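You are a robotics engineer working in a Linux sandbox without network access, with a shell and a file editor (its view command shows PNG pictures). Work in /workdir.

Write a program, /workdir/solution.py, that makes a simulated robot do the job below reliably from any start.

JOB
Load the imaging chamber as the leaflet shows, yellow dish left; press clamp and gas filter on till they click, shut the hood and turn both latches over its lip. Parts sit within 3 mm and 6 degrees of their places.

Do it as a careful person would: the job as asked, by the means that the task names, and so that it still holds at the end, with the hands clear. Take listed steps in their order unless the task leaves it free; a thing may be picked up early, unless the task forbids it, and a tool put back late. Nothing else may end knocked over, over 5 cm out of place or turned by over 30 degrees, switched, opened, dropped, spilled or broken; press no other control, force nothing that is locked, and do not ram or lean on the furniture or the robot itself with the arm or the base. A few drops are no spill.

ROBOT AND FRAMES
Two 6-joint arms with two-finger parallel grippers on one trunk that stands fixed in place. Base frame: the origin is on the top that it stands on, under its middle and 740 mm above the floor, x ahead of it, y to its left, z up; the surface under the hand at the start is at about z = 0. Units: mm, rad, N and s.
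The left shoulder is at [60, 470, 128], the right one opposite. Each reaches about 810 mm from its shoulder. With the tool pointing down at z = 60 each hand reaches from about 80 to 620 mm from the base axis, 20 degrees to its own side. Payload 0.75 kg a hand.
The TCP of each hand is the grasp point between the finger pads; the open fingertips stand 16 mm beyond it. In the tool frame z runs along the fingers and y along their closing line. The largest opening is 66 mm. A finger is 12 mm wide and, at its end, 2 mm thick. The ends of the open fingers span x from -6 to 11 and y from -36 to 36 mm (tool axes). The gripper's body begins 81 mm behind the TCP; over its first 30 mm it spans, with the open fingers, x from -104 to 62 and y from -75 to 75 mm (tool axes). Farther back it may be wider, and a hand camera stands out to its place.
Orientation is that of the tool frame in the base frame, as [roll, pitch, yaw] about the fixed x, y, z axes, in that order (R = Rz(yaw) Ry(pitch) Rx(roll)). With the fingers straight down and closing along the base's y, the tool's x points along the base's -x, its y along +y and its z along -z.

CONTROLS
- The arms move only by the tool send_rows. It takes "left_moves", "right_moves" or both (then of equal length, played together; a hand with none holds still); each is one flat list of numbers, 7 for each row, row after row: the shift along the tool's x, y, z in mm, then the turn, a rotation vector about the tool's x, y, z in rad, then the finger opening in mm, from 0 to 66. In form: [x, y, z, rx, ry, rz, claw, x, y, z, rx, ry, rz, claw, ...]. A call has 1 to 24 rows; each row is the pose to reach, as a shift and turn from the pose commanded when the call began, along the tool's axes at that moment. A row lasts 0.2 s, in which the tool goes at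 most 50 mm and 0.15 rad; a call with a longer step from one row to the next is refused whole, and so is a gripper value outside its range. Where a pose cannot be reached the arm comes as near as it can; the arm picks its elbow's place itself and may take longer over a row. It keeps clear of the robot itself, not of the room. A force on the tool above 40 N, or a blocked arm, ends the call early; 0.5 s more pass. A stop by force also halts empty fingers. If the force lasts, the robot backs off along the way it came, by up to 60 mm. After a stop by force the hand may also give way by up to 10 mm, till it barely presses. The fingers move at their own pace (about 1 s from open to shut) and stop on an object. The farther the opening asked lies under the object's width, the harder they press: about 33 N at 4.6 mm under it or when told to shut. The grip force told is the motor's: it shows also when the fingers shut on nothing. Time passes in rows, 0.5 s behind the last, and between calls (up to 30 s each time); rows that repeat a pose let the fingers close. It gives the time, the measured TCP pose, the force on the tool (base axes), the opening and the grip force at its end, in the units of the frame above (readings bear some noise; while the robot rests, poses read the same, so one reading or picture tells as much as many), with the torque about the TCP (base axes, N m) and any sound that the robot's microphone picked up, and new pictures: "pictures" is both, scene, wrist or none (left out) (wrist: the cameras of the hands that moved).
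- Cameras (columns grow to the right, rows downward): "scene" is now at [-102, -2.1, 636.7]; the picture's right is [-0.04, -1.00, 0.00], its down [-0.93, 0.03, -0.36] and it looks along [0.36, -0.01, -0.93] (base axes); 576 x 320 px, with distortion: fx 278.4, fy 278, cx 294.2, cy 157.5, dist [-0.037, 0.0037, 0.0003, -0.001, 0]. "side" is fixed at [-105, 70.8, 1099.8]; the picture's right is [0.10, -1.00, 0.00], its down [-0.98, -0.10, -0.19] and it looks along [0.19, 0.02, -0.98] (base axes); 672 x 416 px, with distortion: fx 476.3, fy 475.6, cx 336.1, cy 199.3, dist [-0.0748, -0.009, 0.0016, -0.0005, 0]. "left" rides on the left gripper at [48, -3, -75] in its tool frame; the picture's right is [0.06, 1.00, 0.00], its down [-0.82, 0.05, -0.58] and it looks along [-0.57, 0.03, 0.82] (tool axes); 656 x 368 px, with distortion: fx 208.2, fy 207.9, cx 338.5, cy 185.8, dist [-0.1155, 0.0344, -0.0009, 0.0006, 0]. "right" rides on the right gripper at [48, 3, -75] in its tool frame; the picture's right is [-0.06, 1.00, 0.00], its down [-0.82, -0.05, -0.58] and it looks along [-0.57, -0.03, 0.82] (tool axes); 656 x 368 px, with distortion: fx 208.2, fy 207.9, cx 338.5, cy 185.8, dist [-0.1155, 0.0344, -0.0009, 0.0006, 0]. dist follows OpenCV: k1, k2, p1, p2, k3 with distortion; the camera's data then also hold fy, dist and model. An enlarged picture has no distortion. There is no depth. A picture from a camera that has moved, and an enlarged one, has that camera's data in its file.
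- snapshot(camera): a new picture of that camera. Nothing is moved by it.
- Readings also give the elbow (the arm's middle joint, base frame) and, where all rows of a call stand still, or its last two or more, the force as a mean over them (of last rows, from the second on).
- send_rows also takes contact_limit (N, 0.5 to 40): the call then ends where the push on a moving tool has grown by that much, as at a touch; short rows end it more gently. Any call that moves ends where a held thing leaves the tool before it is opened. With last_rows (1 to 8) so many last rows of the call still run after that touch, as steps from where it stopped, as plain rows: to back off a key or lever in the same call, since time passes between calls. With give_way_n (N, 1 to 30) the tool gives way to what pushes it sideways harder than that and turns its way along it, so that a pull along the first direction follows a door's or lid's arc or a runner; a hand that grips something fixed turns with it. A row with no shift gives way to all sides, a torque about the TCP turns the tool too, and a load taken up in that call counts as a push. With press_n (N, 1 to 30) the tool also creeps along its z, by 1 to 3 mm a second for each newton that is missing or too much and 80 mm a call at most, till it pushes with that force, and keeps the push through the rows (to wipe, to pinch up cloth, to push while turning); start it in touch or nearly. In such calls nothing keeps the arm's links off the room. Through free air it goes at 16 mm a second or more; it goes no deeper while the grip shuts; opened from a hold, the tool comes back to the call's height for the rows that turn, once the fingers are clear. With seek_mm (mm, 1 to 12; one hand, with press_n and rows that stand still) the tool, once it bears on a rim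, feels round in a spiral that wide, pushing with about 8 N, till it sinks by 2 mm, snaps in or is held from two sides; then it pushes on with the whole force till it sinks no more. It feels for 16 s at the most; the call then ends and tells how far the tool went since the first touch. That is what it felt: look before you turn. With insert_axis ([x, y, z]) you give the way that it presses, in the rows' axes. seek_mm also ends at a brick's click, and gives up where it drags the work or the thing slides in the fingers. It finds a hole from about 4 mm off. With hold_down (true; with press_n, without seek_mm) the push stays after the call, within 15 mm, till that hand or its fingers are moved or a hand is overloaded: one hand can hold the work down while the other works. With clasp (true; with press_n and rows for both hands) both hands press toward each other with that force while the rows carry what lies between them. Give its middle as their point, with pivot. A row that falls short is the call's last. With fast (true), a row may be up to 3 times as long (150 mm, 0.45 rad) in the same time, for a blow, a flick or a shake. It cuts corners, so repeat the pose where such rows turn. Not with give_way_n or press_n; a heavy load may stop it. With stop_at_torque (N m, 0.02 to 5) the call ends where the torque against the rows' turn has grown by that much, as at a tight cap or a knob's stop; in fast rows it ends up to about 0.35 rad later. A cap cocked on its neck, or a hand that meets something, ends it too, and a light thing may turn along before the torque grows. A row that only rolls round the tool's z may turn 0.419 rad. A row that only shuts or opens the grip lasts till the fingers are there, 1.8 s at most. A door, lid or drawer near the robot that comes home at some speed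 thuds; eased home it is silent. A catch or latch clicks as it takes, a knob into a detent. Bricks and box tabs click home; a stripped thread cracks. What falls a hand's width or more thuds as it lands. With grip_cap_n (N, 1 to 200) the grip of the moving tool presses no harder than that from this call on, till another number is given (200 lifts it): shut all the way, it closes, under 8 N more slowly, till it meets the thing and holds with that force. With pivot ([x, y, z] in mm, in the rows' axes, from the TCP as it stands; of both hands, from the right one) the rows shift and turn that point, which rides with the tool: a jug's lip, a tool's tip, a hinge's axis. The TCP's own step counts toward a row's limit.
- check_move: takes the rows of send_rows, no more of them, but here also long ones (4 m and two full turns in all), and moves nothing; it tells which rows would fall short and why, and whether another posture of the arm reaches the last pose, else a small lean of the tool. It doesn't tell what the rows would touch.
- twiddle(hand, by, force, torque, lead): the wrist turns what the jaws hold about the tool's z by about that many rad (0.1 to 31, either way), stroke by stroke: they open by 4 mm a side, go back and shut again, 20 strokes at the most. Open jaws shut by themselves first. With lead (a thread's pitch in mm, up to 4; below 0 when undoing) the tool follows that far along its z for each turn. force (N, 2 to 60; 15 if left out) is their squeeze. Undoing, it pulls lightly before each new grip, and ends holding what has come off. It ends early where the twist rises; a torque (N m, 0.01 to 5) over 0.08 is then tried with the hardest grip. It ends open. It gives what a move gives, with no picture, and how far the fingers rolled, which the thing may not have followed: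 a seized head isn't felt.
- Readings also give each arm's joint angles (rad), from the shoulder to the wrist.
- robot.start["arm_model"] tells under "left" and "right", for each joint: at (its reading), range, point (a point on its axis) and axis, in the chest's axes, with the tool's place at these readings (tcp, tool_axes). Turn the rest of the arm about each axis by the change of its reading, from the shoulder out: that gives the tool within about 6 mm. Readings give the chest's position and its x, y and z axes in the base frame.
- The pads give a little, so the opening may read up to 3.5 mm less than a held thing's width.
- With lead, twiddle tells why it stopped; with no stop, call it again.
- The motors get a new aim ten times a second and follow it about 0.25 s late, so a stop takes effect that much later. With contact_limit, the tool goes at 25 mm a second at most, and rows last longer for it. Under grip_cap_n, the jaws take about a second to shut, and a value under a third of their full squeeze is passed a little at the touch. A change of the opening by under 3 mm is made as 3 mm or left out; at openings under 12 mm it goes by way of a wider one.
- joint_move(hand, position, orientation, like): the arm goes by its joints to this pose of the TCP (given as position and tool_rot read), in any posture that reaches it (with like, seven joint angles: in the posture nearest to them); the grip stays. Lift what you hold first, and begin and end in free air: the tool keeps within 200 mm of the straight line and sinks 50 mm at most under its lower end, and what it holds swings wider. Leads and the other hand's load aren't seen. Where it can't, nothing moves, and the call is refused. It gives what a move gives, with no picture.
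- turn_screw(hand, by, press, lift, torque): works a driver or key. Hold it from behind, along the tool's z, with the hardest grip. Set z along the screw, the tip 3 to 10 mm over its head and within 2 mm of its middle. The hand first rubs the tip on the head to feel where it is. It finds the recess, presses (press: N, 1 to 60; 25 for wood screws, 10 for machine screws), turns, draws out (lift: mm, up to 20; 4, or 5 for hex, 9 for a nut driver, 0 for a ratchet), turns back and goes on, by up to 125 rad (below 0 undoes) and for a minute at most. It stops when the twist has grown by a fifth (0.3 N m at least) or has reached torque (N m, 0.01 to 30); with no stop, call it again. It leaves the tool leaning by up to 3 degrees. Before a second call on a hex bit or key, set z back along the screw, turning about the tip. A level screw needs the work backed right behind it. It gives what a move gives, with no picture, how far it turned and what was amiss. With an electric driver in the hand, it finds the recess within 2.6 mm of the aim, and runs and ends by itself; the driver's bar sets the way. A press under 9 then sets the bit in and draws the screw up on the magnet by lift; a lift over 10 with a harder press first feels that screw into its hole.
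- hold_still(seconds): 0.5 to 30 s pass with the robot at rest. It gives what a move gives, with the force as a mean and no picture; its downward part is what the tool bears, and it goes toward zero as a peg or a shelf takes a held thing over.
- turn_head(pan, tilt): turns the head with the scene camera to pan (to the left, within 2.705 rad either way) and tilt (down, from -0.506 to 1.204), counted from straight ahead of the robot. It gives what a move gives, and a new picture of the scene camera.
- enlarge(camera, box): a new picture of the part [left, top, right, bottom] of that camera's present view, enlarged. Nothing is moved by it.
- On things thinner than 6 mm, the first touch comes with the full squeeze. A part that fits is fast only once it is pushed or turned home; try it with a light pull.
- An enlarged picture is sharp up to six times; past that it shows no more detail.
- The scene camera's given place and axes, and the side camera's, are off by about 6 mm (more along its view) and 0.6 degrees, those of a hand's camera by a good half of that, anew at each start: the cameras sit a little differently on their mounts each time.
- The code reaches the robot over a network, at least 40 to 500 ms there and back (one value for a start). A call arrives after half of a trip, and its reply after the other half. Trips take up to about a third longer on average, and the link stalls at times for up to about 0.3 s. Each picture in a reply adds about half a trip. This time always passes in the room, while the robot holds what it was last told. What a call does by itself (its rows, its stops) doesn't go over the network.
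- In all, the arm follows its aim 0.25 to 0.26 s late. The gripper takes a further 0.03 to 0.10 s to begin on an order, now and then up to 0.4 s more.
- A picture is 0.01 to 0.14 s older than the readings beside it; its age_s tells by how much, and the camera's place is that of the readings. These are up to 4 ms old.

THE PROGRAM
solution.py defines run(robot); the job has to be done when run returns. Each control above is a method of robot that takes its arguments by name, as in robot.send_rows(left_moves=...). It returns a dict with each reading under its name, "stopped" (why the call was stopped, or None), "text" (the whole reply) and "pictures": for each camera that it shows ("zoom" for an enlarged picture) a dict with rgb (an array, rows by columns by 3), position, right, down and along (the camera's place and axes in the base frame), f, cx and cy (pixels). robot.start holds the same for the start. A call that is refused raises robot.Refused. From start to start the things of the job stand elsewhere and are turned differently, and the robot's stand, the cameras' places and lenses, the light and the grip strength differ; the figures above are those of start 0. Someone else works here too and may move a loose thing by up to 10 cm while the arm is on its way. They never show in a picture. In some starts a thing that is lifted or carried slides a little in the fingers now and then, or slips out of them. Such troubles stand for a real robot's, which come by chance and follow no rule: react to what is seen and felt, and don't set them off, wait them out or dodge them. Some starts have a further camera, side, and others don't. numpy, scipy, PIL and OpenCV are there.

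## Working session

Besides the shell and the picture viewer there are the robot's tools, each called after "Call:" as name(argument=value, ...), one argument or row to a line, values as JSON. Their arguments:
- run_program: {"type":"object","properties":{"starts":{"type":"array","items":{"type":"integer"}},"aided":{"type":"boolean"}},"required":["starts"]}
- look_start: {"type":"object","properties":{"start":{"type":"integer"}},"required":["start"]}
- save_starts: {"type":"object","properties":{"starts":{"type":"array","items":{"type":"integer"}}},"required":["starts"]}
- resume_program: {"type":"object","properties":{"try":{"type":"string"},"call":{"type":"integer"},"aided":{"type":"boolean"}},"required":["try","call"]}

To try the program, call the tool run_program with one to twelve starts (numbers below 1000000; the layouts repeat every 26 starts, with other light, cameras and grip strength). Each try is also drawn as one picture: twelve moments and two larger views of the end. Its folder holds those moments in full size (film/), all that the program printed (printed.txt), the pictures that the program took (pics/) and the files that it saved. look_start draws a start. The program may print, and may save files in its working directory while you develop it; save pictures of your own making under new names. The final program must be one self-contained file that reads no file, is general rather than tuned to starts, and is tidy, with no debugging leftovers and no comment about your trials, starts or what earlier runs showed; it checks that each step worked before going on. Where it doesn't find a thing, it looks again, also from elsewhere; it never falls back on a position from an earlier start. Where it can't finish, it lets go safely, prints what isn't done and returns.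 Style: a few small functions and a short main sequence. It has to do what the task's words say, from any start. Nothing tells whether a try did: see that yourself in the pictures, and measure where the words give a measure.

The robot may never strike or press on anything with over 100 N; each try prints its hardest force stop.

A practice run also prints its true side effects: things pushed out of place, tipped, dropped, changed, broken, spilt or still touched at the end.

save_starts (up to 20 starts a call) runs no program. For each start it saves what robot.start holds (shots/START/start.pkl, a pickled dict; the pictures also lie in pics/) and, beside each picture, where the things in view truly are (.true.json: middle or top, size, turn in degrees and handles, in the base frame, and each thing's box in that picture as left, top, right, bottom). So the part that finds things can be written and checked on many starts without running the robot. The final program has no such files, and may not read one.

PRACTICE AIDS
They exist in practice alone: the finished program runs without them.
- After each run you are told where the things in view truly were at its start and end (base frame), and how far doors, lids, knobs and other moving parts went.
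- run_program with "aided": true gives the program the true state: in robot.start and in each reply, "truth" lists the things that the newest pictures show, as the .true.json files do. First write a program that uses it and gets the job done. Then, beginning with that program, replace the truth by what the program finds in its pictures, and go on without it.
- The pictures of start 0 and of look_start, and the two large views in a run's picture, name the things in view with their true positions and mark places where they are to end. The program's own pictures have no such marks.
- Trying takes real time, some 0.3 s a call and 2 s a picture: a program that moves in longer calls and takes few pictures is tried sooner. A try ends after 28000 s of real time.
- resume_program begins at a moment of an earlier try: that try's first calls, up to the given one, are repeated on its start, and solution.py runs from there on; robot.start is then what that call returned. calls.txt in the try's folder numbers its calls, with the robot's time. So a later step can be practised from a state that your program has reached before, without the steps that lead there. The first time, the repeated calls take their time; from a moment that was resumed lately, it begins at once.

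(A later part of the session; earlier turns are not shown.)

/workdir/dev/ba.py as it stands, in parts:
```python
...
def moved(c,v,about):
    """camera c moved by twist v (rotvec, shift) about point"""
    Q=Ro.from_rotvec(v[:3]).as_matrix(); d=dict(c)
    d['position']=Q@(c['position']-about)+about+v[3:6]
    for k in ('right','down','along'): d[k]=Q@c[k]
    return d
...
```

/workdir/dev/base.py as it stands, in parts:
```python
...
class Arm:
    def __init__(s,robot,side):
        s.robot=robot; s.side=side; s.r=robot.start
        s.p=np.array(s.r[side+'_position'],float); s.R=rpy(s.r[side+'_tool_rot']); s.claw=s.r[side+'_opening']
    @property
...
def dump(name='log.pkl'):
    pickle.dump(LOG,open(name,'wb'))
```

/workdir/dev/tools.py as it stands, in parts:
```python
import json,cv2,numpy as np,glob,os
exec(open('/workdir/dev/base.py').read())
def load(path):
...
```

View /workdir/pics/m.png

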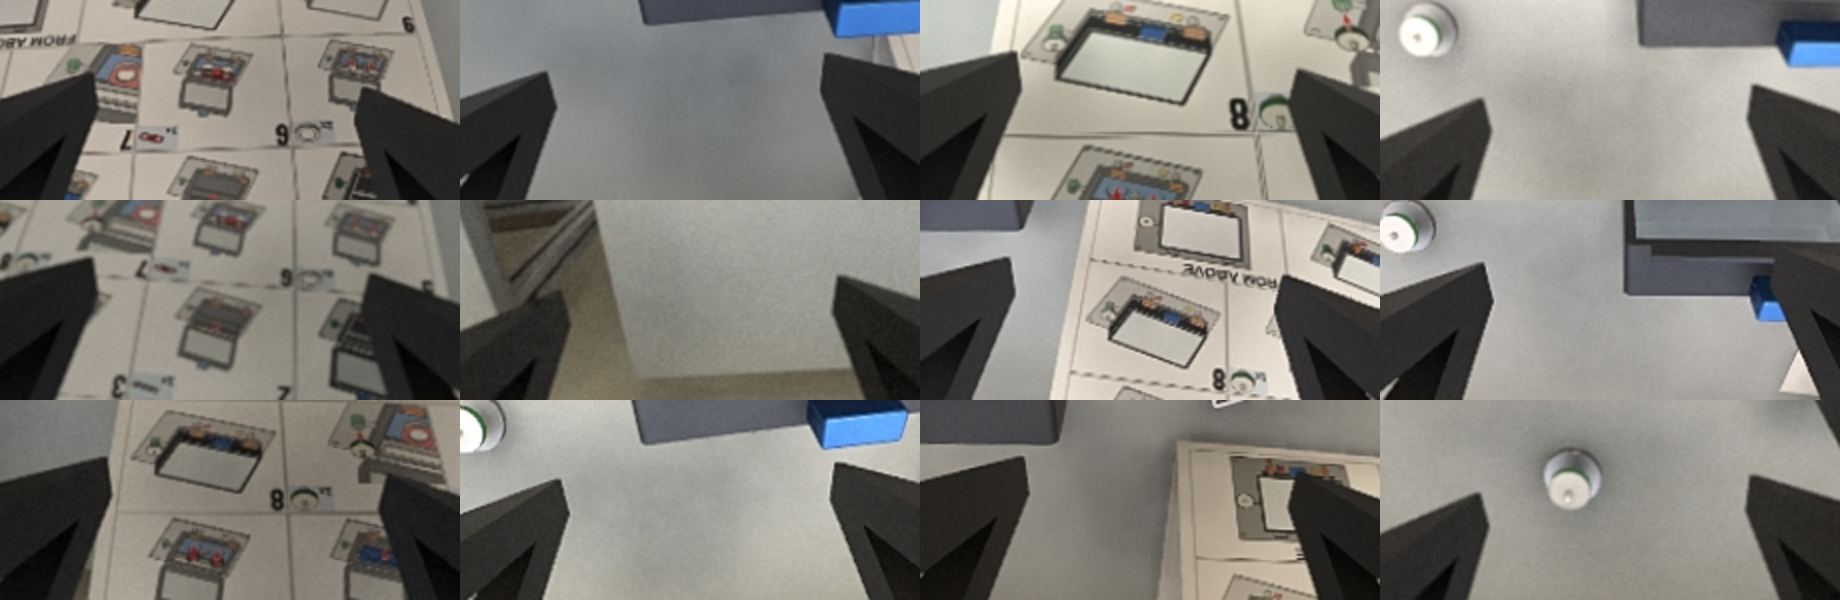

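View /workdir/pics/m2.png

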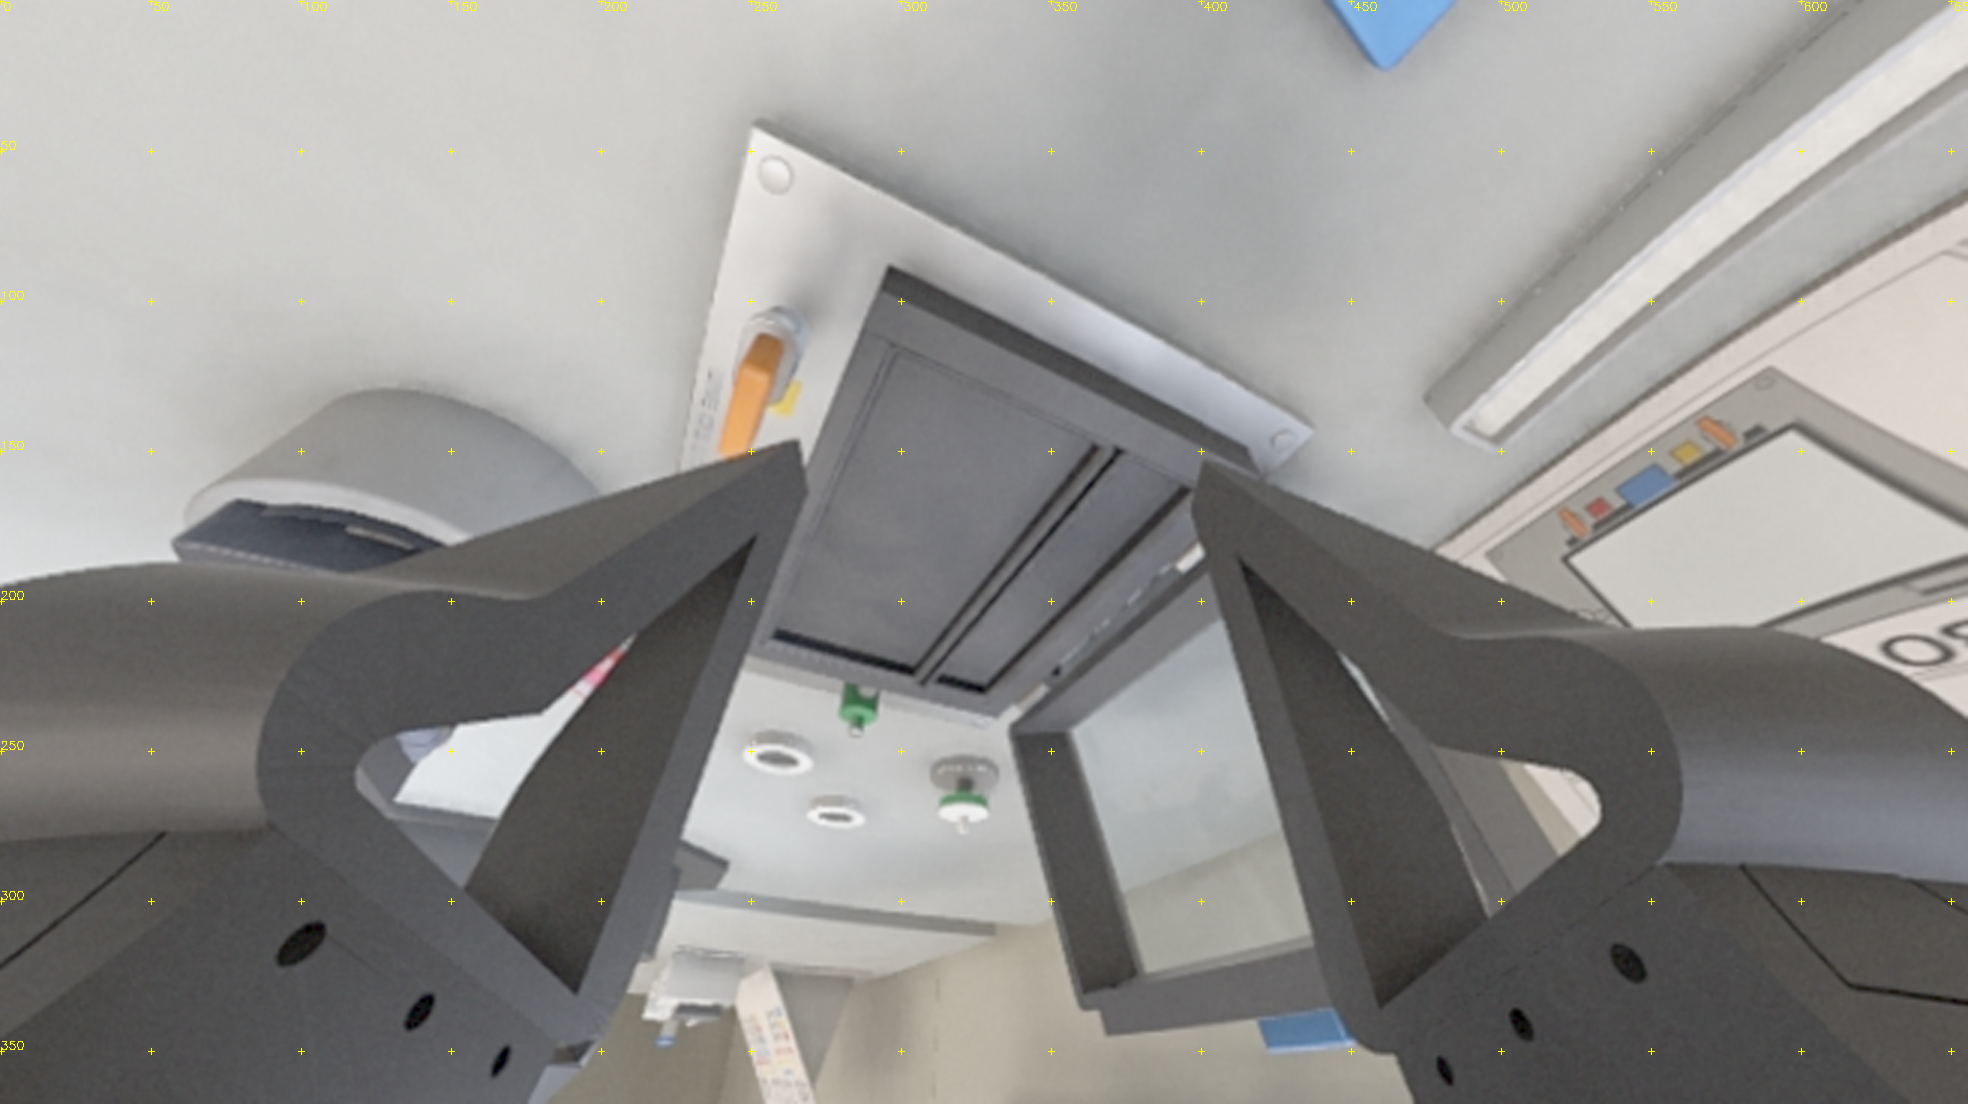

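```bash
cd /workdir/dev; cat > p1_geom.py <<'EOF'
import cv2
import numpy as np
from scipy.spatial import ConvexHull
from scipy.spatial.transform import Rotation

# ---------------------------------------------------------------- poses (4 x 4, mm and rad)


def frame(at=(0, 0, 0), turn=(0, 0, 0)):
    """The pose with this place and this rotation vector."""
    pose = np.eye(4)
    pose[:3, :3] = Rotation.from_rotvec(turn).as_matrix()
    pose[:3, 3] = at
    return pose


def shift(x=0.0, y=0.0, z=0.0):
    return frame((x, y, z))


def spin(x=0.0, y=0.0, z=0.0):
    return frame(turn=(x, y, z))


def inv(pose):
    return np.linalg.inv(pose)


def apply(pose, points):
    return np.asarray(points, float) @ pose[:3, :3].T + pose[:3, 3]


def nudge(pose, twist):
    """The pose shifted by twist[:3] and turned about its own origin by twist[3:], in outer axes."""
    moved = frame(turn=twist[3:]) @ pose
    moved[:3, 3] = pose[:3, 3] + twist[:3]
    return moved


def twist_to(pose, goal):
    """The twist that nudges pose to goal."""
    turn = Rotation.from_matrix(goal[:3, :3] @ pose[:3, :3].T).as_rotvec()
    return np.r_[goal[:3, 3] - pose[:3, 3], turn]


def yaw_of(pose):
    return np.arctan2(pose[1, 0], pose[0, 0])


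def wrap(angle, period=2 * np.pi):
    return (angle + period / 2) % period - period / 2


EOF
cat > p2_vision.py <<'EOF'
# ---------------------------------------------------------------- fitting outlines to pictures

DARK, BRIGHT, ANY = (-.33, -.33, -.33), (.33, .33, .33), (0, 0, 0)
BLUE, RED, GREEN = (-.7, 0, .7), (.7, -.7, 0), (-.7, .7, 0)
YELLOW, ORANGE = (.2, .5, -.7), (.7, 0, -.7)


class Solid:
    """A convex body. tone: RGB weights that are higher on it than beside it (None: not fitted)."""

    def __init__(self, corners, tone=None, hides=True, hole=False, spacing=3.0):
        self.corners, self.tone, self.hides, self.hole = np.array(corners, float), tone, hides, hole
        hull = ConvexHull(self.corners)
        self.faces = np.unique(hull.equations.round(6), axis=0)
        rows = []
        for i, neighbours in enumerate(hull.neighbors):
            for k, j in enumerate(neighbours):
                one, other = hull.equations[i, :3], hull.equations[j, :3]
                a, b = self.corners[np.delete(hull.simplices[i], k)]
                length = np.linalg.norm(b - a)
                if i < j and one @ other < 0.9999 and length > 0.5:
                    count = max(1, round(length / spacing))
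                    rows += [(a + (b - a) * (n + .5) / count, (b - a) / length, one, other) for n in range(count)]
        self.edges = np.array(rows)

    def outline(self, eye):
        """Points on the outline as seen from eye, the edge's way there, and the way outward."""
        point, along, one, other = self.edges.transpose(1, 0, 2)
        rim = (((eye - point) * one).sum(1) > 0) != (((eye - point) * other).sum(1) > 0)
        if self.hole:
            rim = ~rim & (np.abs(along[:, 2]) < .5)
            return point[rim], along[rim], (one + other)[rim] * (1, 1, 0)
        return point[rim], along[rim], (one + other)[rim]

    def covers(self, eye, points, margin=0.0):
        """Which of the points lie behind this body."""
        height = self.faces[:, :3] @ eye + self.faces[:, 3] - margin
        rate = (points - eye) @ self.faces[:, :3].T
        cross = -height / np.where(np.abs(rate) < 1e-9, 1e-9, rate)
        enter = np.where(rate < 0, cross, 0).max(1)
        leave = np.where(rate >= 0, cross, 1).min(1).clip(max=1)
        return (leave - enter) * np.linalg.norm(points - eye, axis=1) > 0.3


def box(x, y, z, tone=None, **kind):
    return Solid([(a, b, c) for a in x for b in y for c in z], tone, **kind)


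def disc(radius, z, tone=None, at=(0, 0), **kind):
    angles = np.linspace(0, 2 * np.pi, 32, endpoint=False)
    radius = radius * 1.003
    return Solid([(at[0] + radius * np.cos(a), at[1] + radius * np.sin(a), c) for a in angles for c in z], tone, **kind)


class View:
    """A picture with its camera. blockers: (solids, pose) pairs that may stand in the way."""

    def __init__(self, picture, pose=None, blockers=()):
        self.rgb = np.asarray(picture["rgb"], np.float32)
        self.focal = np.array([picture["f"], picture.get("fy", picture["f"])])
        self.centre = np.array([picture["cx"], picture["cy"]]) + CENTRE_SHIFT
        self.dist = np.array(picture.get("dist", np.zeros(5)), float)
        self.pose, self.blockers = camera_pose(picture) if pose is None else pose, list(blockers)

    def project(self, points):
        """Pixels of the points; far outside for those behind the camera or off its field."""
        local = apply(inv(self.pose), np.atleast_2d(points))
        x, y = (local[:, :2] / local[:, 2:].clip(min=1e-3)).T
        k1, k2, p1, p2, k3 = self.dist
        r2 = (x * x + y * y).clip(max=9)
        gain = 1 + r2 * (k1 + r2 * (k2 + r2 * k3)) if self.focal[0] < 210 else 1 + r2.clip(max=2.5) * (k1 + r2.clip(max=2.5) * k2)
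        bent = np.c_[x * gain + 2 * p1 * x * y + p2 * (r2 + 2 * x * x), y * gain + p1 * (r2 + 2 * y * y) + 2 * p2 * x * y]
        return (bent * self.focal + self.centre).clip(-1e4, 1e4)

    def inside(self, pixels, border=3):
        return ((pixels > border) & (pixels < np.array(self.rgb.shape[1::-1]) - 1 - border)).all(-1)

    def colours(self, pixels):
        pixels = np.float32(pixels)
        return cv2.remap(self.rgb, pixels[..., 0], pixels[..., 1], cv2.INTER_LINEAR, borderMode=cv2.BORDER_REPLICATE)

    def hidden(self, points):
        hidden = np.zeros(len(points), bool)
        for solids, pose in self.blockers:
            local, eye = apply(inv(pose), points), apply(inv(pose), self.pose[:3, 3])
            for solid in solids:
                if solid.hides:
                    hidden |= solid.covers(eye, local, 1.0)
        return hidden


CENTRE_SHIFT = 0.0


def camera_pose(picture):
    pose = np.eye(4)
    pose[:3, :3] = Rotation.from_matrix(np.c_[picture["right"], picture["down"], picture["along"]]).as_matrix()
    pose[:3, 3] = picture["position"]
    return pose


def outline(view, solids, pose):
    """The visible outline: pixels, their outward normals, their motion per twist, and their tones."""
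    eye, rows = apply(inv(pose), view.pose[:3, 3]), []
    for solid in solids:
        if solid.tone is not None:
            point, along, out = solid.outline(eye)
            free = np.ones(len(point), bool)
            for other in solids:
                if other is not solid and other.hides and len(point):
                    free &= ~other.covers(eye, point)
            rows.append(np.c_[point, along, out, np.tile(solid.tone, (len(point), 1))][free])
    rows = np.vstack(rows)
    points = apply(pose, rows[:, :3])
    seen = view.inside(view.project(points)) & ~view.hidden(points)
    rows, points = rows[seen], points[seen]
    pixels = view.project(points)
    slope = np.stack([view.project(points + 0.01 * axis) - pixels for axis in np.eye(3)], -1) * 100
    tangent = np.einsum("nij,nj->ni", slope, rows[:, 3:6] @ pose[:3, :3].T)
    normal = tangent[:, ::-1] * (1, -1) / np.linalg.norm(tangent, axis=1, keepdims=True).clip(min=1e-9)
    pull = np.einsum("ni,nij->nj", normal, slope)
    side = np.sign((pull * (rows[:, 6:9] @ pose[:3, :3].T)).sum(1, keepdims=True))
    return pixels, normal * side, np.c_[pull, np.cross(points - pose[:3, 3], pull)] * side, rows[:, 9:]


def contrast(view, pixels, normal, tone, step, reach):
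    """The drop in tone across the outline, at -reach..reach steps along each normal."""
    if not len(pixels):
        return np.zeros((0, 2 * reach + 1))
    across = (np.arange(-reach - 1, reach + 2)[None] * step[:, None])[..., None] * normal[:, None]
    aside = (normal[:, ::-1] * (1, -1))[:, None]
    strip = sum(view.colours(pixels[:, None] + across + k * aside) for k in (-1, 0, 1)) / 3
    drop = strip[:, :-2] - strip[:, 2:]
    return np.where(tone.any(1, keepdims=True), np.einsum("nkc,nc->nk", drop, tone), np.abs(drop).mean(-1))


def fit(views, solids, guess, spread, rng=np.random.default_rng(0)):
    """The pose near guess at which the solids match the views, the share of their outline that
    was found there, and the pose's information matrix. spread: the guess's doubt, as a twist."""
    prior, pose, width = np.diag(1 / np.square(spread)), guess, None
    for _ in range(12):                                    # search, on ever finer scales
        lines = [outline(view, solids, pose) for view in views]
        motion = np.vstack([line[2] for line in lines])
        if len(motion) < 8:
            return guess, 0.0, prior * 0
        gram = motion.T @ motion / len(motion)
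        width = np.sqrt(np.trace(gram @ inv(prior))) if width is None else width * 0.6
        if width < 0.8:
            break
        doubt = inv(prior + gram / width ** 2) * 1.5
        drops, cells = [], []
        trials = np.vstack([np.zeros(6), rng.multivariate_normal(np.zeros(6), doubt, 1500)])
        for view, (pixels, normal, move, tone) in zip(views, lines):
            step = (np.sqrt(((move @ doubt) * move).sum(1)) / 4).clip(min=0.7)
            drops.append(np.tanh(contrast(view, pixels, normal, tone, step, 14).clip(min=0) / 25))
            cells.append(np.rint(move @ trials.T / step[:, None]).clip(-14, 14).astype(int) + 14)
        away = trials + twist_to(guess, pose)
        score = np.take_along_axis(np.vstack(drops), np.vstack(cells), 1).mean(0)
        score -= 0.004 * ((away @ prior) * away).sum(1)
        pose = nudge(pose, trials[np.argsort(-score)[:4]].mean(0))
    for slack in (2.0, 1.4, 1.0, 0.8, 0.8):                # polish on the nearest edges
        gaps, weights, moves = [], [], []
        for view in views:
            pixels, normal, move, tone = outline(view, solids, pose)
            drop = contrast(view, pixels, normal, tone, np.full(len(pixels), 0.75), 7)
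            peak = (drop[:, 1:-1] >= drop[:, :-2]) & (drop[:, 1:-1] > drop[:, 2:])
            best = 1 + (drop[:, 1:-1].clip(min=0) ** .5 * peak * np.exp(-(np.arange(-6, 7) * .75 / slack) ** 2 / 6)).argmax(1)
            before, at, after = (np.take_along_axis(drop, best[:, None] + k, 1)[:, 0] for k in (-1, 0, 1))
            gap = 0.75 * (best - 7 + (0.5 * (after - before) / (2 * at - before - after).clip(min=1e-3)).clip(-1, 1))
            gaps.append(gap)
            weights.append(np.tanh(((at - 3).clip(min=0) / 8)) / (1 + (gap / slack) ** 2) ** 2)
            moves.append(move)
        gap, weight, move = np.concatenate(gaps), np.concatenate(weights), np.vstack(moves)
        information = move.T @ (move * weight[:, None])
        pose = nudge(pose, np.linalg.solve(prior + information, move.T @ (weight * gap) - prior @ twist_to(guess, pose)))
    return pose, np.sum((weight > 0.15)) / max(len(weight), 8), information


EOF
cat > vt.py <<'EOF'
import json,pickle,glob,sys,time
for _f in ('p1_geom.py','p2_vision.py'): exec(open('/workdir/dev/'+_f).read())
np.set_printoptions(precision=2, suppress=True, linewidth=200)
def load(path):
    path=path.replace('.png','').replace('.json','')
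    c=json.load(open(path+'.json'))
    for k in ('position','right','down','along','dist'):
        if k in c: c[k]=np.array(c[k],float)
    c['rgb']=cv2.imread(path+'.png')[:,:,::-1].copy()
    return c
def tool_of(r,side):
    T=np.eye(4); T[:3,:3]=Rotation.from_euler('xyz',r[side+'_tool_rot']).as_matrix(); T[:3,3]=r[side+'_position']; return T
def show(view,items,sc=1.5,text='',gamma=0.7,size=None):
    im=(255*(view.rgb/255)**gamma).astype(np.uint8)
    im=cv2.resize(im,None,fx=sc,fy=sc,interpolation=cv2.INTER_CUBIC)[:,:,::-1].copy()
    cols=[(0,255,0),(255,0,255),(0,200,255),(255,255,0)]
    for n,(solids,pose) in enumerate(items):
        px,nr,_,_=outline(view,solids,pose)
        for u in px: cv2.circle(im,tuple(np.round(((u+0.5)*sc-0.5)*16).astype(int).tolist()),14,cols[n%4],-1,cv2.LINE_AA,4)
    cv2.putText(im,text,(3,14),0,0.5,(0,255,255),1)
    if size: im=cv2.resize(im,size,interpolation=cv2.INTER_AREA)
    return im
def sheet(ims,cols,out='/workdir/pics/m.png'):
    h,w=ims[0].shape[:2]; ims=[i if i.shape[:2]==(h,w) else cv2.resize(i,(w,h)) for i in ims]
    while len(ims)%cols: ims.append(np.zeros_like(ims[0]))
    cv2.imwrite(out,np.vstack([np.hstack(ims[i:i+cols]) for i in range(0,len(ims),cols)]))
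EOF
cat > f1.py <<'EOF'
from vt import *
from scipy.optimize import least_squares
# finger pad face from start-0 left picture (3x picks), assuming pad plane y=-+33
st=pickle.load(open('../shots/0/start.pkl','rb'))
c=st['pictures']['left']; M=inv(tool_of(st,'left'))@camera_pose(c); print(M)
v=View(c,M)
def back(u,y):
    u=np.array(u)/3-1/3
    f=lambda p: v.project([p[0],y,p[1]])[0]-u
    return least_squares(f,[0,0]).x
for u in [(797,440),(807,490),(605,1030),(560,1040),(265,820),(258,760),(310,650),(420,592),(545,598),(755,537),(577,990)]: print('L',back(u,-33))
for u in [(1203,462),(1193,508),(1345,1030),(1380,1050),(1665,860),(1683,790),(1640,680),(1540,637),(1455,636),(1240,558),(1382,1003)]: print('R',back(u,33))
EOF
python3 f1.py
```

```text
[[  0.06  -0.82  -0.57  47.89]
 [  1.     0.05   0.03  -3.03]
 [ -0.    -0.57   0.82 -74.65]
 [  0.     0.     0.     1.  ]]
L [8.57 9.08]
L [-0.51 10.35]
L [-11.85 -59.01]
L [ -6.09 -61.28]
L [ 23.59 -61.67]
L [ 25.93 -60.45]
L [ 28.55 -56.73]
L [ 27.55 -51.32]
L [ 21.43 -44.16]
L [  4.58 -10.93]
L [ -5.09 -58.39]
R [ 0.93 25.09]
R [-8.18 24.41]
R [-19.88 -55.39]
R [-14.99 -58.39]
R [ 19.68 -59.4 ]
R [ 23.29 -57.62]
R [ 26.22 -52.65]
R [ 23.71 -46.31]
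R [ 18.47 -40.37]
R [-2.25 -0.18]
R [-11.77 -55.7 ]
```

```bash
cd /workdir/dev; cat > c1.py <<'EOF'
from vt import *
D0=dict(px0=-78,px1=94,py0=-127,py1=98,pz=6,bx0=-39.5,bx1=78.5,by=84,bz=22,sx=-57,sy=34,ss=7,gx=16,gy=-110,gr=9,gz=24,nr=3.5,nz=33,
        lx=-58,ly=55,lw=4,l0=-14,l1=14,lz0=33,lz1=48,hx=83,hz=24,hl=124,hd=33,hy=84)
def chamber(d):
    g=lambda k:d[k]
    S=[box((d['px0'],d['px1']),(d['py0'],d['py1']),(0,d['pz']),ANY,hides=False,spacing=6),
       box((d['bx0'],d['bx1']),(-d['by'],d['by']),(d['pz'],d['bz']),DARK),
       box((d['sx']-d['ss'],d['sx']+d['ss']),(d['sy']-d['ss'],d['sy']+d['ss']),(d['pz'],d['pz']+.1),YELLOW,hides=False),
       box((d['sx']-d['ss'],d['sx']+d['ss']),(-d['sy']-d['ss'],-d['sy']+d['ss']),(d['pz'],d['pz']+.1),RED,hides=False),
       disc(d['gr'],(d['pz'],d['gz']),GREEN,(d['gx'],d['gy'])),
       box((d['lx']-d['lw'],d['lx']+d['lw']),(d['ly']+d['l0'],d['ly']+d['l1']),(d['lz0'],d['lz1']),ORANGE),
       box((d['lx']-d['lw'],d['lx']+d['lw']),(-d['ly']-d['l1'],-d['ly']-d['l0']),(d['lz0'],d['lz1']),ORANGE),
       disc(8,(6,32),None,(d['lx'],d['ly'])),disc(8,(6,32),None,(d['lx'],-d['ly']))]
    H=shift(d['hx'],0,d['hz'])@spin(y=np.radians(105))
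    S.append(Solid(apply(H,[(a,b,c) for a in(-d['hl'],-4) for b in(-d['hy'],d['hy']) for c in(-1,d['hd'])])))
    return S
def fingers(w):
    S=[]
    for s in(-1,1):
        S.append(Solid([(x,s*(w/2+t),z) for x,z,T in[(-6,17,3),(8,17,3),(-18,-45,24),(24,-42,24)] for t in(0,T)]))
        S.append(Solid([(x,s*(w/2+t),z) for x,z,T in[(-18,-45,24),(24,-42,24),(30,-53,24),(22,-62,24),(20,-80,24),(-20,-80,24)] for t in(0,T)]))
    return S
if __name__=='__main__':
    run=sys.argv[1]
    LOG=pickle.load(open(f'../runs/{run}/log.pkl','rb'))
    pv=[t for t in LOG[0]['truth'] if t['name']=='chamber hood'][0]['pivot']; O=shift(pv[0]-83,pv[1],0)
    S=chamber(D0); ims=[]
    for d in LOG[1:]:
        side=d['side']; T=tool_of(d,side)
        v=View(d['pictures'][side],None,[(fingers(66),T)])
        # pivot at tool: express the model about the tool point
        t0=time.time()
        piv=shift(*T[:3,3]); rel=inv(piv)@O
        S2=[Solid(apply(rel,s.corners),s.tone,s.hides,spacing=4) for s in S]
        t0=time.time()
        pose,q,_=fit([v],S2,piv,[7,7,7,.05,.05,.05])
        tw=twist_to(piv,pose)
        print(side,T[:3,3],tw[:3],np.degrees(tw[3:]),'q %.2f'%q,'%.2fs'%(time.time()-t0))
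        ims.append(show(v,[(S2,pose)],1,text='%.2f'%q))
    sheet(ims[:12],3); sheet(ims[12:],3,'../pics/m2.png')
EOF
python3 c1.py 009_start0
```

```text
right [145.7 -33.6 110. ] [ 1.32 -0.89 -3.96] [ 1.63 -0.2   1.64] q 0.63 0.13s
right [146.3  28.1 110.2] [ 0.16 -3.47 -1.02] [ 1.69 -1.08  1.41] q 0.69 0.09s
right [146.7  44.8  61.5] [ 0.19 -1.05 -2.98] [ 2.34 -0.77  1.13] q 0.58 0.07s
right [146.9  96.5  61.7] [ -2.53  15.56 -11.03] [ 0.57 -0.14  1.81] q 0.73 0.07s
right [144.2   9.8  52.6] [ 1.46 -2.14  1.43] [ 0.88 -0.2   2.03] q 0.62 0.10s
right [143.6   6.5  97.6] [-0.34 -3.03  1.26] [ 1.08 -0.82  1.85] q 0.68 0.12s
right [125.8 -31.9  95.3] [ 2.38  0.84 -4.46] [-1.67  0.71  1.85] q 0.57 0.10s
right [124.2 -32.7 100.4] [ 0.54 -0.12 -4.18] [ 2.08 -0.12  1.62] q 0.63 0.11s
right [ 144.3 -101.4   97.8] [ 0.55  6.78 -3.93] [ 0.98 -1.    1.28] q 0.64 0.09s
right [ 241.8 -181.9  100.9] [ 6.66  5.54 -0.35] [ 1.06 -0.03  2.42] q 0.70 0.09s
right [  85.7 -180.2  100.5] [ 4.95 -4.78 -0.24] [ 0.16 -0.54  2.22] q 0.78 0.09s
left [148.2 169.9 132.1] [-1.16  1.72 -1.5 ] [2.14 1.21 3.45] q 0.72 0.09s
left [146.9 113.7 126. ] [-0.25  4.38 -1.03] [1.82 0.85 3.13] q 0.64 0.12s
left [146.9  75.9  57.9] [ 0.18  4.32 -2.37] [ 1.46 -0.29  3.51] q 0.64 0.08s
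left [146.3 121.2  55.2] [1.79 4.39 0.33] [2.4  0.86 3.35] q 0.71 0.12s
left [126.4  73.7 111.6] [ 5.97  2.73 -1.25] [1.83 1.25 3.27] q 0.63 0.12s
left [126.8  72.9 116.4] [ 5.97  4.87 -2.02] [ 1.17 -1.43  3.19] q 0.59 0.11s
left [137.7  69.4  71.7] [ 8.42  5.34 -0.99] [1.3  0.04 3.44] q 0.62 0.08s
left [136.2 170.7  96.2] [  6.86  -1.48 -16.2 ] [0.92 3.87 2.46] q 0.72 0.11s
left [146.5 240.3  99.5] [-2.18  4.26 -0.5 ] [1.34 2.81 2.28] q 0.65 0.11s
left [203.3 272.6 119.2] [-2.37  1.55  4.29] [1.73 2.78 2.15] q 0.65 0.10s
left [ 66.8 270.   99.9] [ 5.83  7.41 -0.2 ] [1.56 1.32 3.17] q 0.75 0.10s
```

View /workdir/pics/m.png

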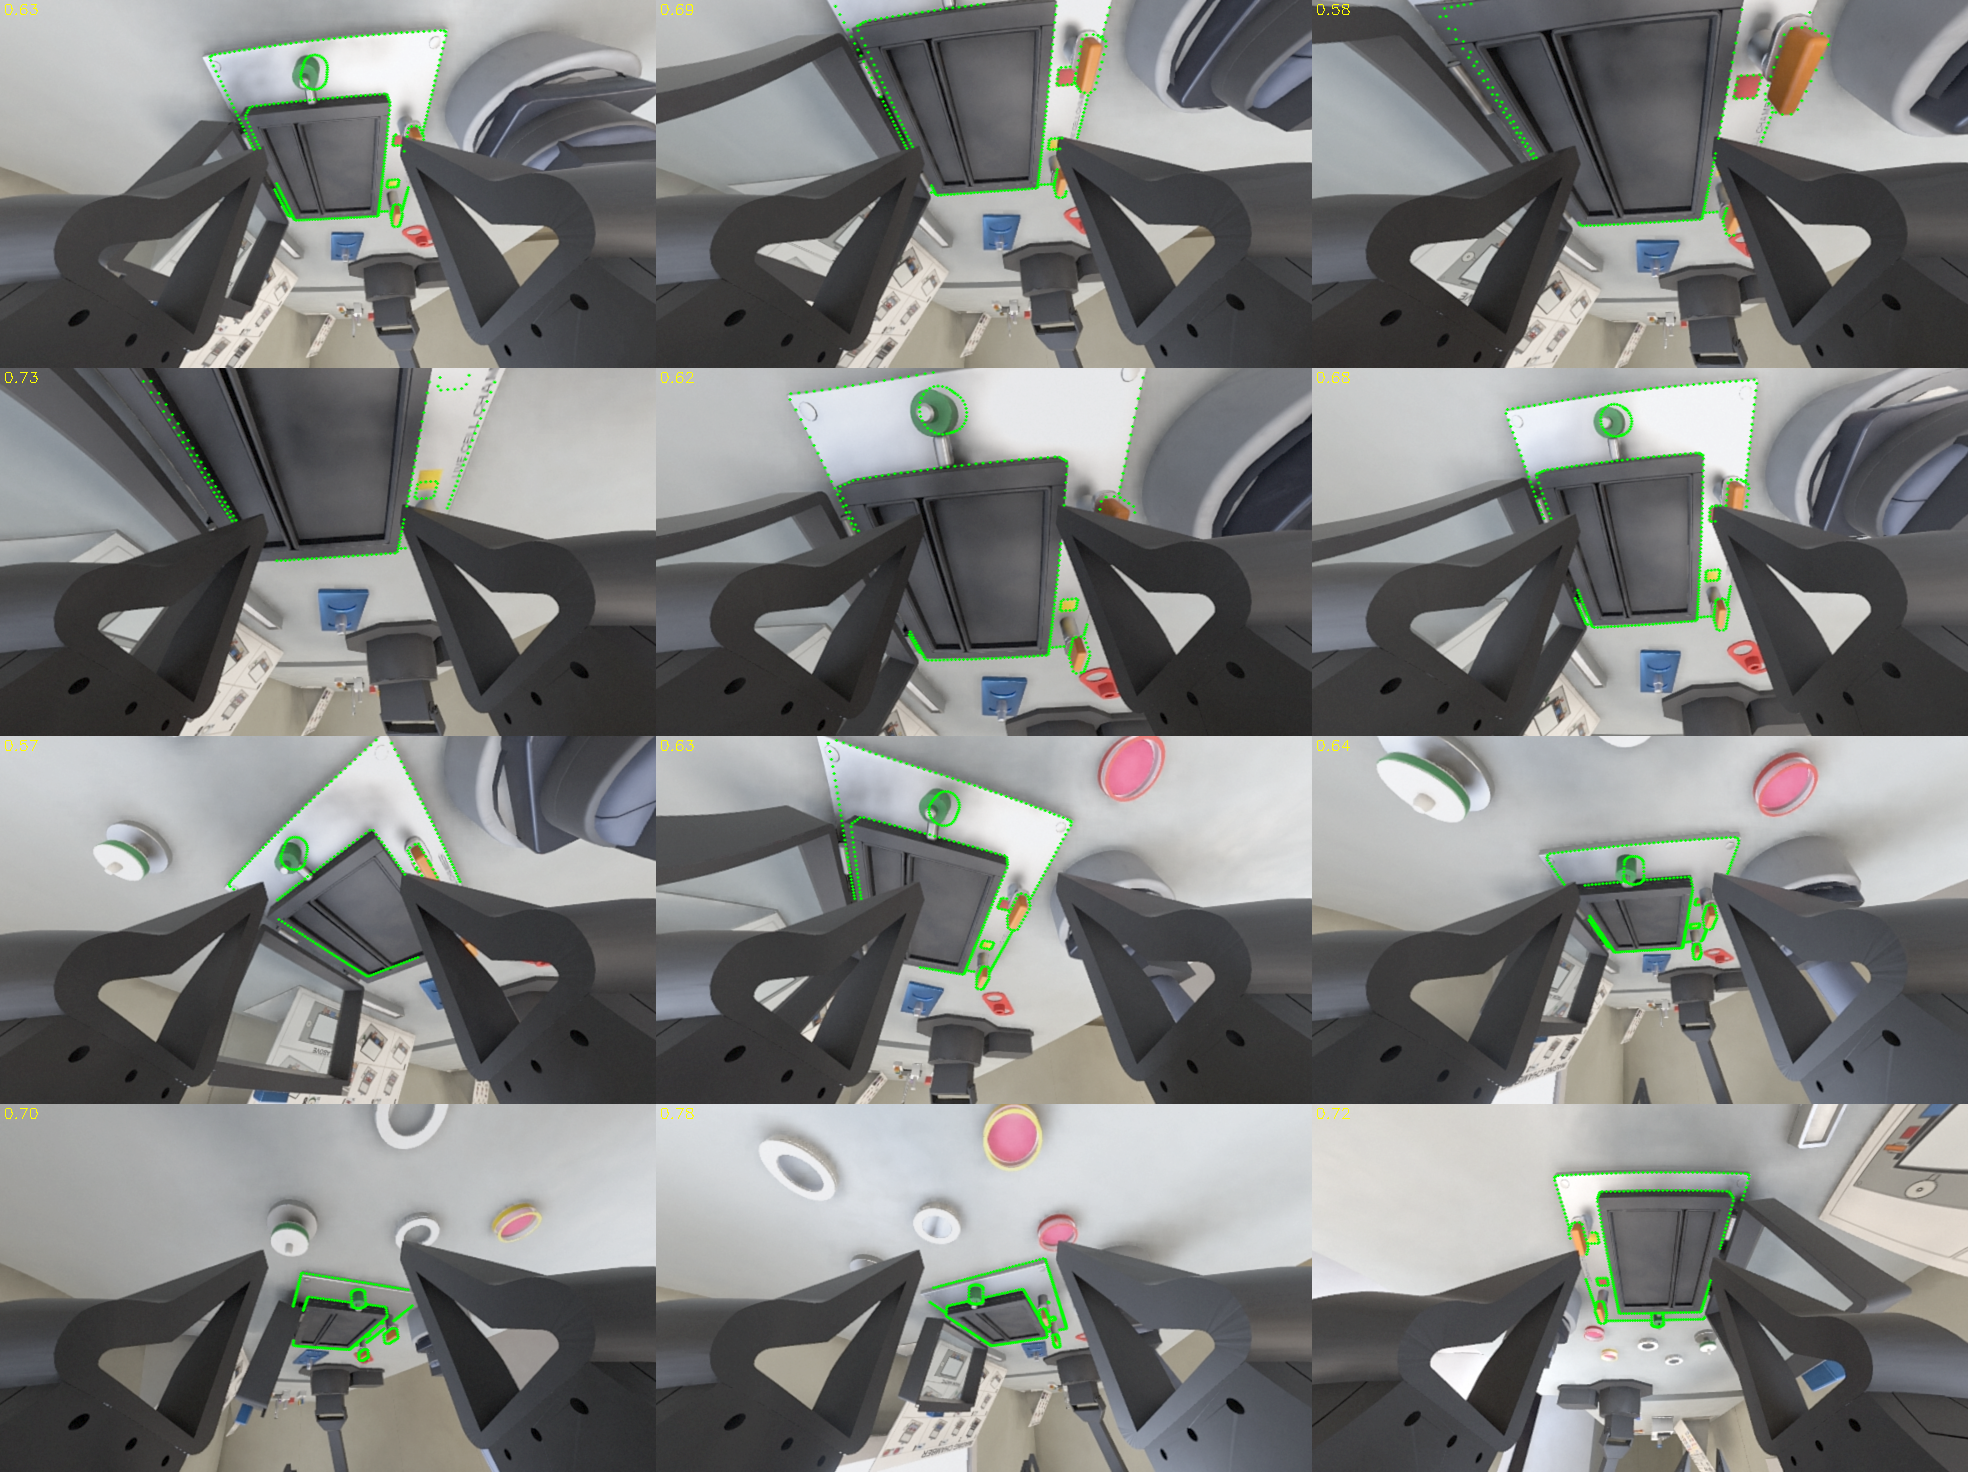

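```bash
cd /workdir/dev; cat > ba2.py <<'EOF'
from vt import *
import vt
def out_dev(view,solids,pose):
    """outline with 3-D points and solid index"""
    eye=apply(inv(pose),view.pose[:3,3]); rows=[]
    for n,solid in enumerate(solids):
        if solid.tone is not None:
            point,along,out=solid.outline(eye); free=np.ones(len(point),bool)
            for other in solids:
                if other is not solid and other.hides and len(point): free&=~other.covers(eye,point)
            rows.append(np.c_[point,np.full(len(point),n)][free])
    rows=np.vstack(rows); pts=apply(pose,rows[:,:3])
    seen=view.inside(view.project(pts))&~view.hidden(pts)
    return outline(view,solids,pose)+(rows[seen,:3],rows[seen,3].astype(int))
def gaps(view,px,nr,tone,slack,step=0.75):
    drop=contrast(view,px,nr,tone,np.full(len(px),step),12)
    peak=(drop[:,1:-1]>=drop[:,:-2])&(drop[:,1:-1]>drop[:,2:])
    best=1+(drop[:,1:-1].clip(min=0)**.5*peak*np.exp(-(np.arange(-11,12)*step/slack)**2/6)).argmax(1)
    b,a,c=(np.take_along_axis(drop,best[:,None]+k,1)[:,0] for k in(-1,0,1))
    gap=step*(best-12+(0.5*(c-b)/(2*a-b-c).clip(min=1e-3)).clip(-1,1))
    return gap,np.tanh((a-3).clip(min=0)/8)/(1+(gap/slack)**2)**2
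def adjust(make,D,free,groups,slacks,sig=3.0,verbose=True,D0=None):
    """groups: dict(views,pose,guess,spread)"""
    D=dict(D); D0=dict(D0 or D); nd=len(free)
    for slack in slacks:
        S=make(D); A=[]
        for k in free:
            d=dict(D); d[k]+=0.05; S2=make(d)
            A.append([np.linalg.lstsq(np.c_[a.corners,np.ones(len(a.corners))],(b.corners-a.corners)/0.05,rcond=None)[0] for a,b in zip(S,S2)])
        A=np.array(A).reshape(nd,len(S),4,3)
        sg=np.array([sig.get(k,3.) if isinstance(sig,dict) else sig for k in free])
        H=np.diag(1/sg**2); g=-H@np.array([D[k]-D0[k] for k in free]); keep=[]; tot=[]
        for G in groups:
            Jp,Jd,r,w=[],[],[],[]
            for v in G['views']:
                px,nr,mv,tone,P,idx=out_dev(v,S,G['pose'])
                if not len(px): continue
                sc=max(1,np.median(np.linalg.norm(mv[:,:3],axis=1))/2.5)
                gap,wt=gaps(v,px,nr,tone,slack*sc,max(.75,slack*sc/4))
                dP=np.einsum('nk,dnkj->ndj',np.c_[P,np.ones(len(P))],A[:,idx])
                Jd.append(np.einsum('ndj,nj->nd',dP,mv[:,:3]@G['pose'][:3,:3])); Jp.append(mv); r.append(gap); w.append(wt)
            if not Jp: keep.append(None); continue
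            Jp,Jd,r,w=np.vstack(Jp),np.vstack(Jd),np.concatenate(r),np.concatenate(w)
            pr=np.diag(1/np.square(G['spread']))
            Hp=Jp.T@(Jp*w[:,None])+pr; B=Jp.T@(Jd*w[:,None]); gp=Jp.T@(w*r)-pr@twist_to(G['guess'],G['pose'])
            H+=Jd.T@(Jd*w[:,None])-B.T@np.linalg.solve(Hp,B); g+=Jd.T@(w*r)-B.T@np.linalg.solve(Hp,gp)
            keep.append((Hp,B,gp)); G['q']=np.mean(w>.15); tot.append(G['q'])
        dd=np.linalg.solve(H,g)
        for k,x in zip(free,dd): D[k]+=x
        for G,K in zip(groups,keep):
            if K: G['pose']=nudge(G['pose'],np.linalg.solve(K[0],K[2]-K[1]@dd))
    if verbose: print('q %.3f'%np.mean(tot),' '.join('%s=%.2f(%.2f)'%(k,D[k],s) for k,s in zip(free,np.sqrt(np.diag(inv(H))))))
    return D
def refit(G,S,centre=None):
    """global fit about a pivot"""
    piv=shift(*(G['pivot'] if centre is None else centre)); rel=inv(piv)@G['guess']
    S2=[Solid(apply(rel,s.corners),s.tone,s.hides,s.hole,spacing=4) for s in S]
    pose,q,_=fit(G['views'],S2,piv,G.get('pspread',G['spread']))
    G['pose']=pose@rel; G['q']=q
EOF
cat > c2.py <<'EOF'
from ba2 import *
from c1 import chamber,fingers,D0
groups=[]
for run in ('009_start0','009_start1','009_start3'):
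    LOG=pickle.load(open(f'../runs/{run}/log.pkl','rb'))
    pv=[t for t in LOG[0]['truth'] if t['name']=='chamber hood'][0]['pivot']; O=shift(pv[0]-83,pv[1],0)
    for d in LOG[1:]:
        side=d['side']; T=tool_of(d,side); bl=[(fingers(66),T)]
        groups.append(dict(views=[View(c,None,bl) for c in [d['pictures'][side]]+d['zooms']],guess=O,spread=[15,15,15,.06,.06,.06],pivot=T[:3,3],pspread=[6,6,6,.045,.045,.045],name=run+side,r=d))
O=shift(145,70,0)
groups.append(dict(views=[View(load(f'../runs/006_start0/pics/00{i}_zoom')) for i in(1,2,3,4)],guess=O,spread=[7,7,7,.012,.012,.012],pivot=[145,70,0],name='scene'))
for side,ids,w in(('left',['032_zoom','033_zoom','034_zoom','035_zoom'],'031_left'),('right',['006_zoom','007_zoom','008_zoom'],'005_right')):
    c=load('../runs/008_start0/pics/'+w); st=pickle.load(open('../shots/0/start.pkl','rb'))
    T=camera_pose(c)@inv(inv(tool_of(st,side))@camera_pose(st['pictures'][side])); bl=[(fingers(66),T)]
    groups.append(dict(views=[View(c,None,bl)]+[View(load('../runs/008_start0/pics/'+i),None,bl) for i in ids],guess=O,spread=[15,15,15,.06,.06,.06],pivot=T[:3,3],pspread=[6,6,6,.045,.045,.045],name='side'))
D=dict(D0); D.update(gx=19.5,gr=8.5,bx1=79.5)
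free=[k for k in D if k not in('ly','lx','nr','nz','hx','hz','hl','hd','hy')]
if __name__=='__main__':
    for rnd in range(3):
        S=chamber(D)
        for G in groups: refit(G,S)
        D=adjust(chamber,D,free,[G for G in groups if G['q']>.4],[3,2,1.5,1,1,.8,.8])
    pickle.dump((D,[G['pose'] for G in groups]),open('c2.pkl','wb'))
    S=chamber(D)
    sheet([show(v,[(S,G['pose'])],1,size=(656,368)) for G in groups[-3:] for v in G['views']][:12],3)
EOF
time python3 c2.py
```

```text
q 0.851 px0=-76.76(0.10) px1=95.00(0.78) py0=-127.14(0.64) py1=98.95(0.50) pz=2.83(0.06) bx0=-39.69(0.10) bx1=81.64(0.71) by=84.94(0.43) bz=18.66(0.12) sx=-55.96(0.03) sy=34.04(0.17) ss=6.91(0.04) gx=20.28(0.40) gy=-110.30(0.56) gr=8.81(0.05) gz=20.44(0.13) lw=3.05(0.02) l0=-13.17(0.22) l1=13.50(0.35) lz0=27.98(0.16) lz1=42.56(0.23)
q 0.877 px0=-76.83(0.10) px1=95.09(0.78) py0=-127.31(0.65) py1=99.12(0.50) pz=2.14(0.05) bx0=-39.69(0.10) bx1=81.86(0.71) by=85.05(0.43) bz=17.97(0.11) sx=-55.97(0.03) sy=34.08(0.17) ss=6.92(0.04) gx=20.33(0.40) gy=-110.43(0.56) gr=8.81(0.05) gz=19.78(0.12) lw=3.02(0.02) l0=-13.09(0.22) l1=13.59(0.35) lz0=27.29(0.16) lz1=41.98(0.22)
q 0.871 px0=-76.84(0.10) px1=95.16(0.78) py0=-127.37(0.65) py1=99.16(0.50) pz=2.14(0.05) bx0=-39.69(0.10) bx1=82.00(0.71) by=85.08(0.43) bz=17.97(0.11) sx=-55.97(0.03) sy=34.09(0.17) ss=6.92(0.04) gx=20.37(0.40) gy=-110.47(0.56) gr=8.81(0.05) gz=19.78(0.12) lw=3.03(0.02) l0=-13.08(0.22) l1=13.61(0.35) lz0=27.29(0.16) lz1=41.93(0.22)
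real	1m16.036s
user	1m50.706s
sys	0m1.967s
```

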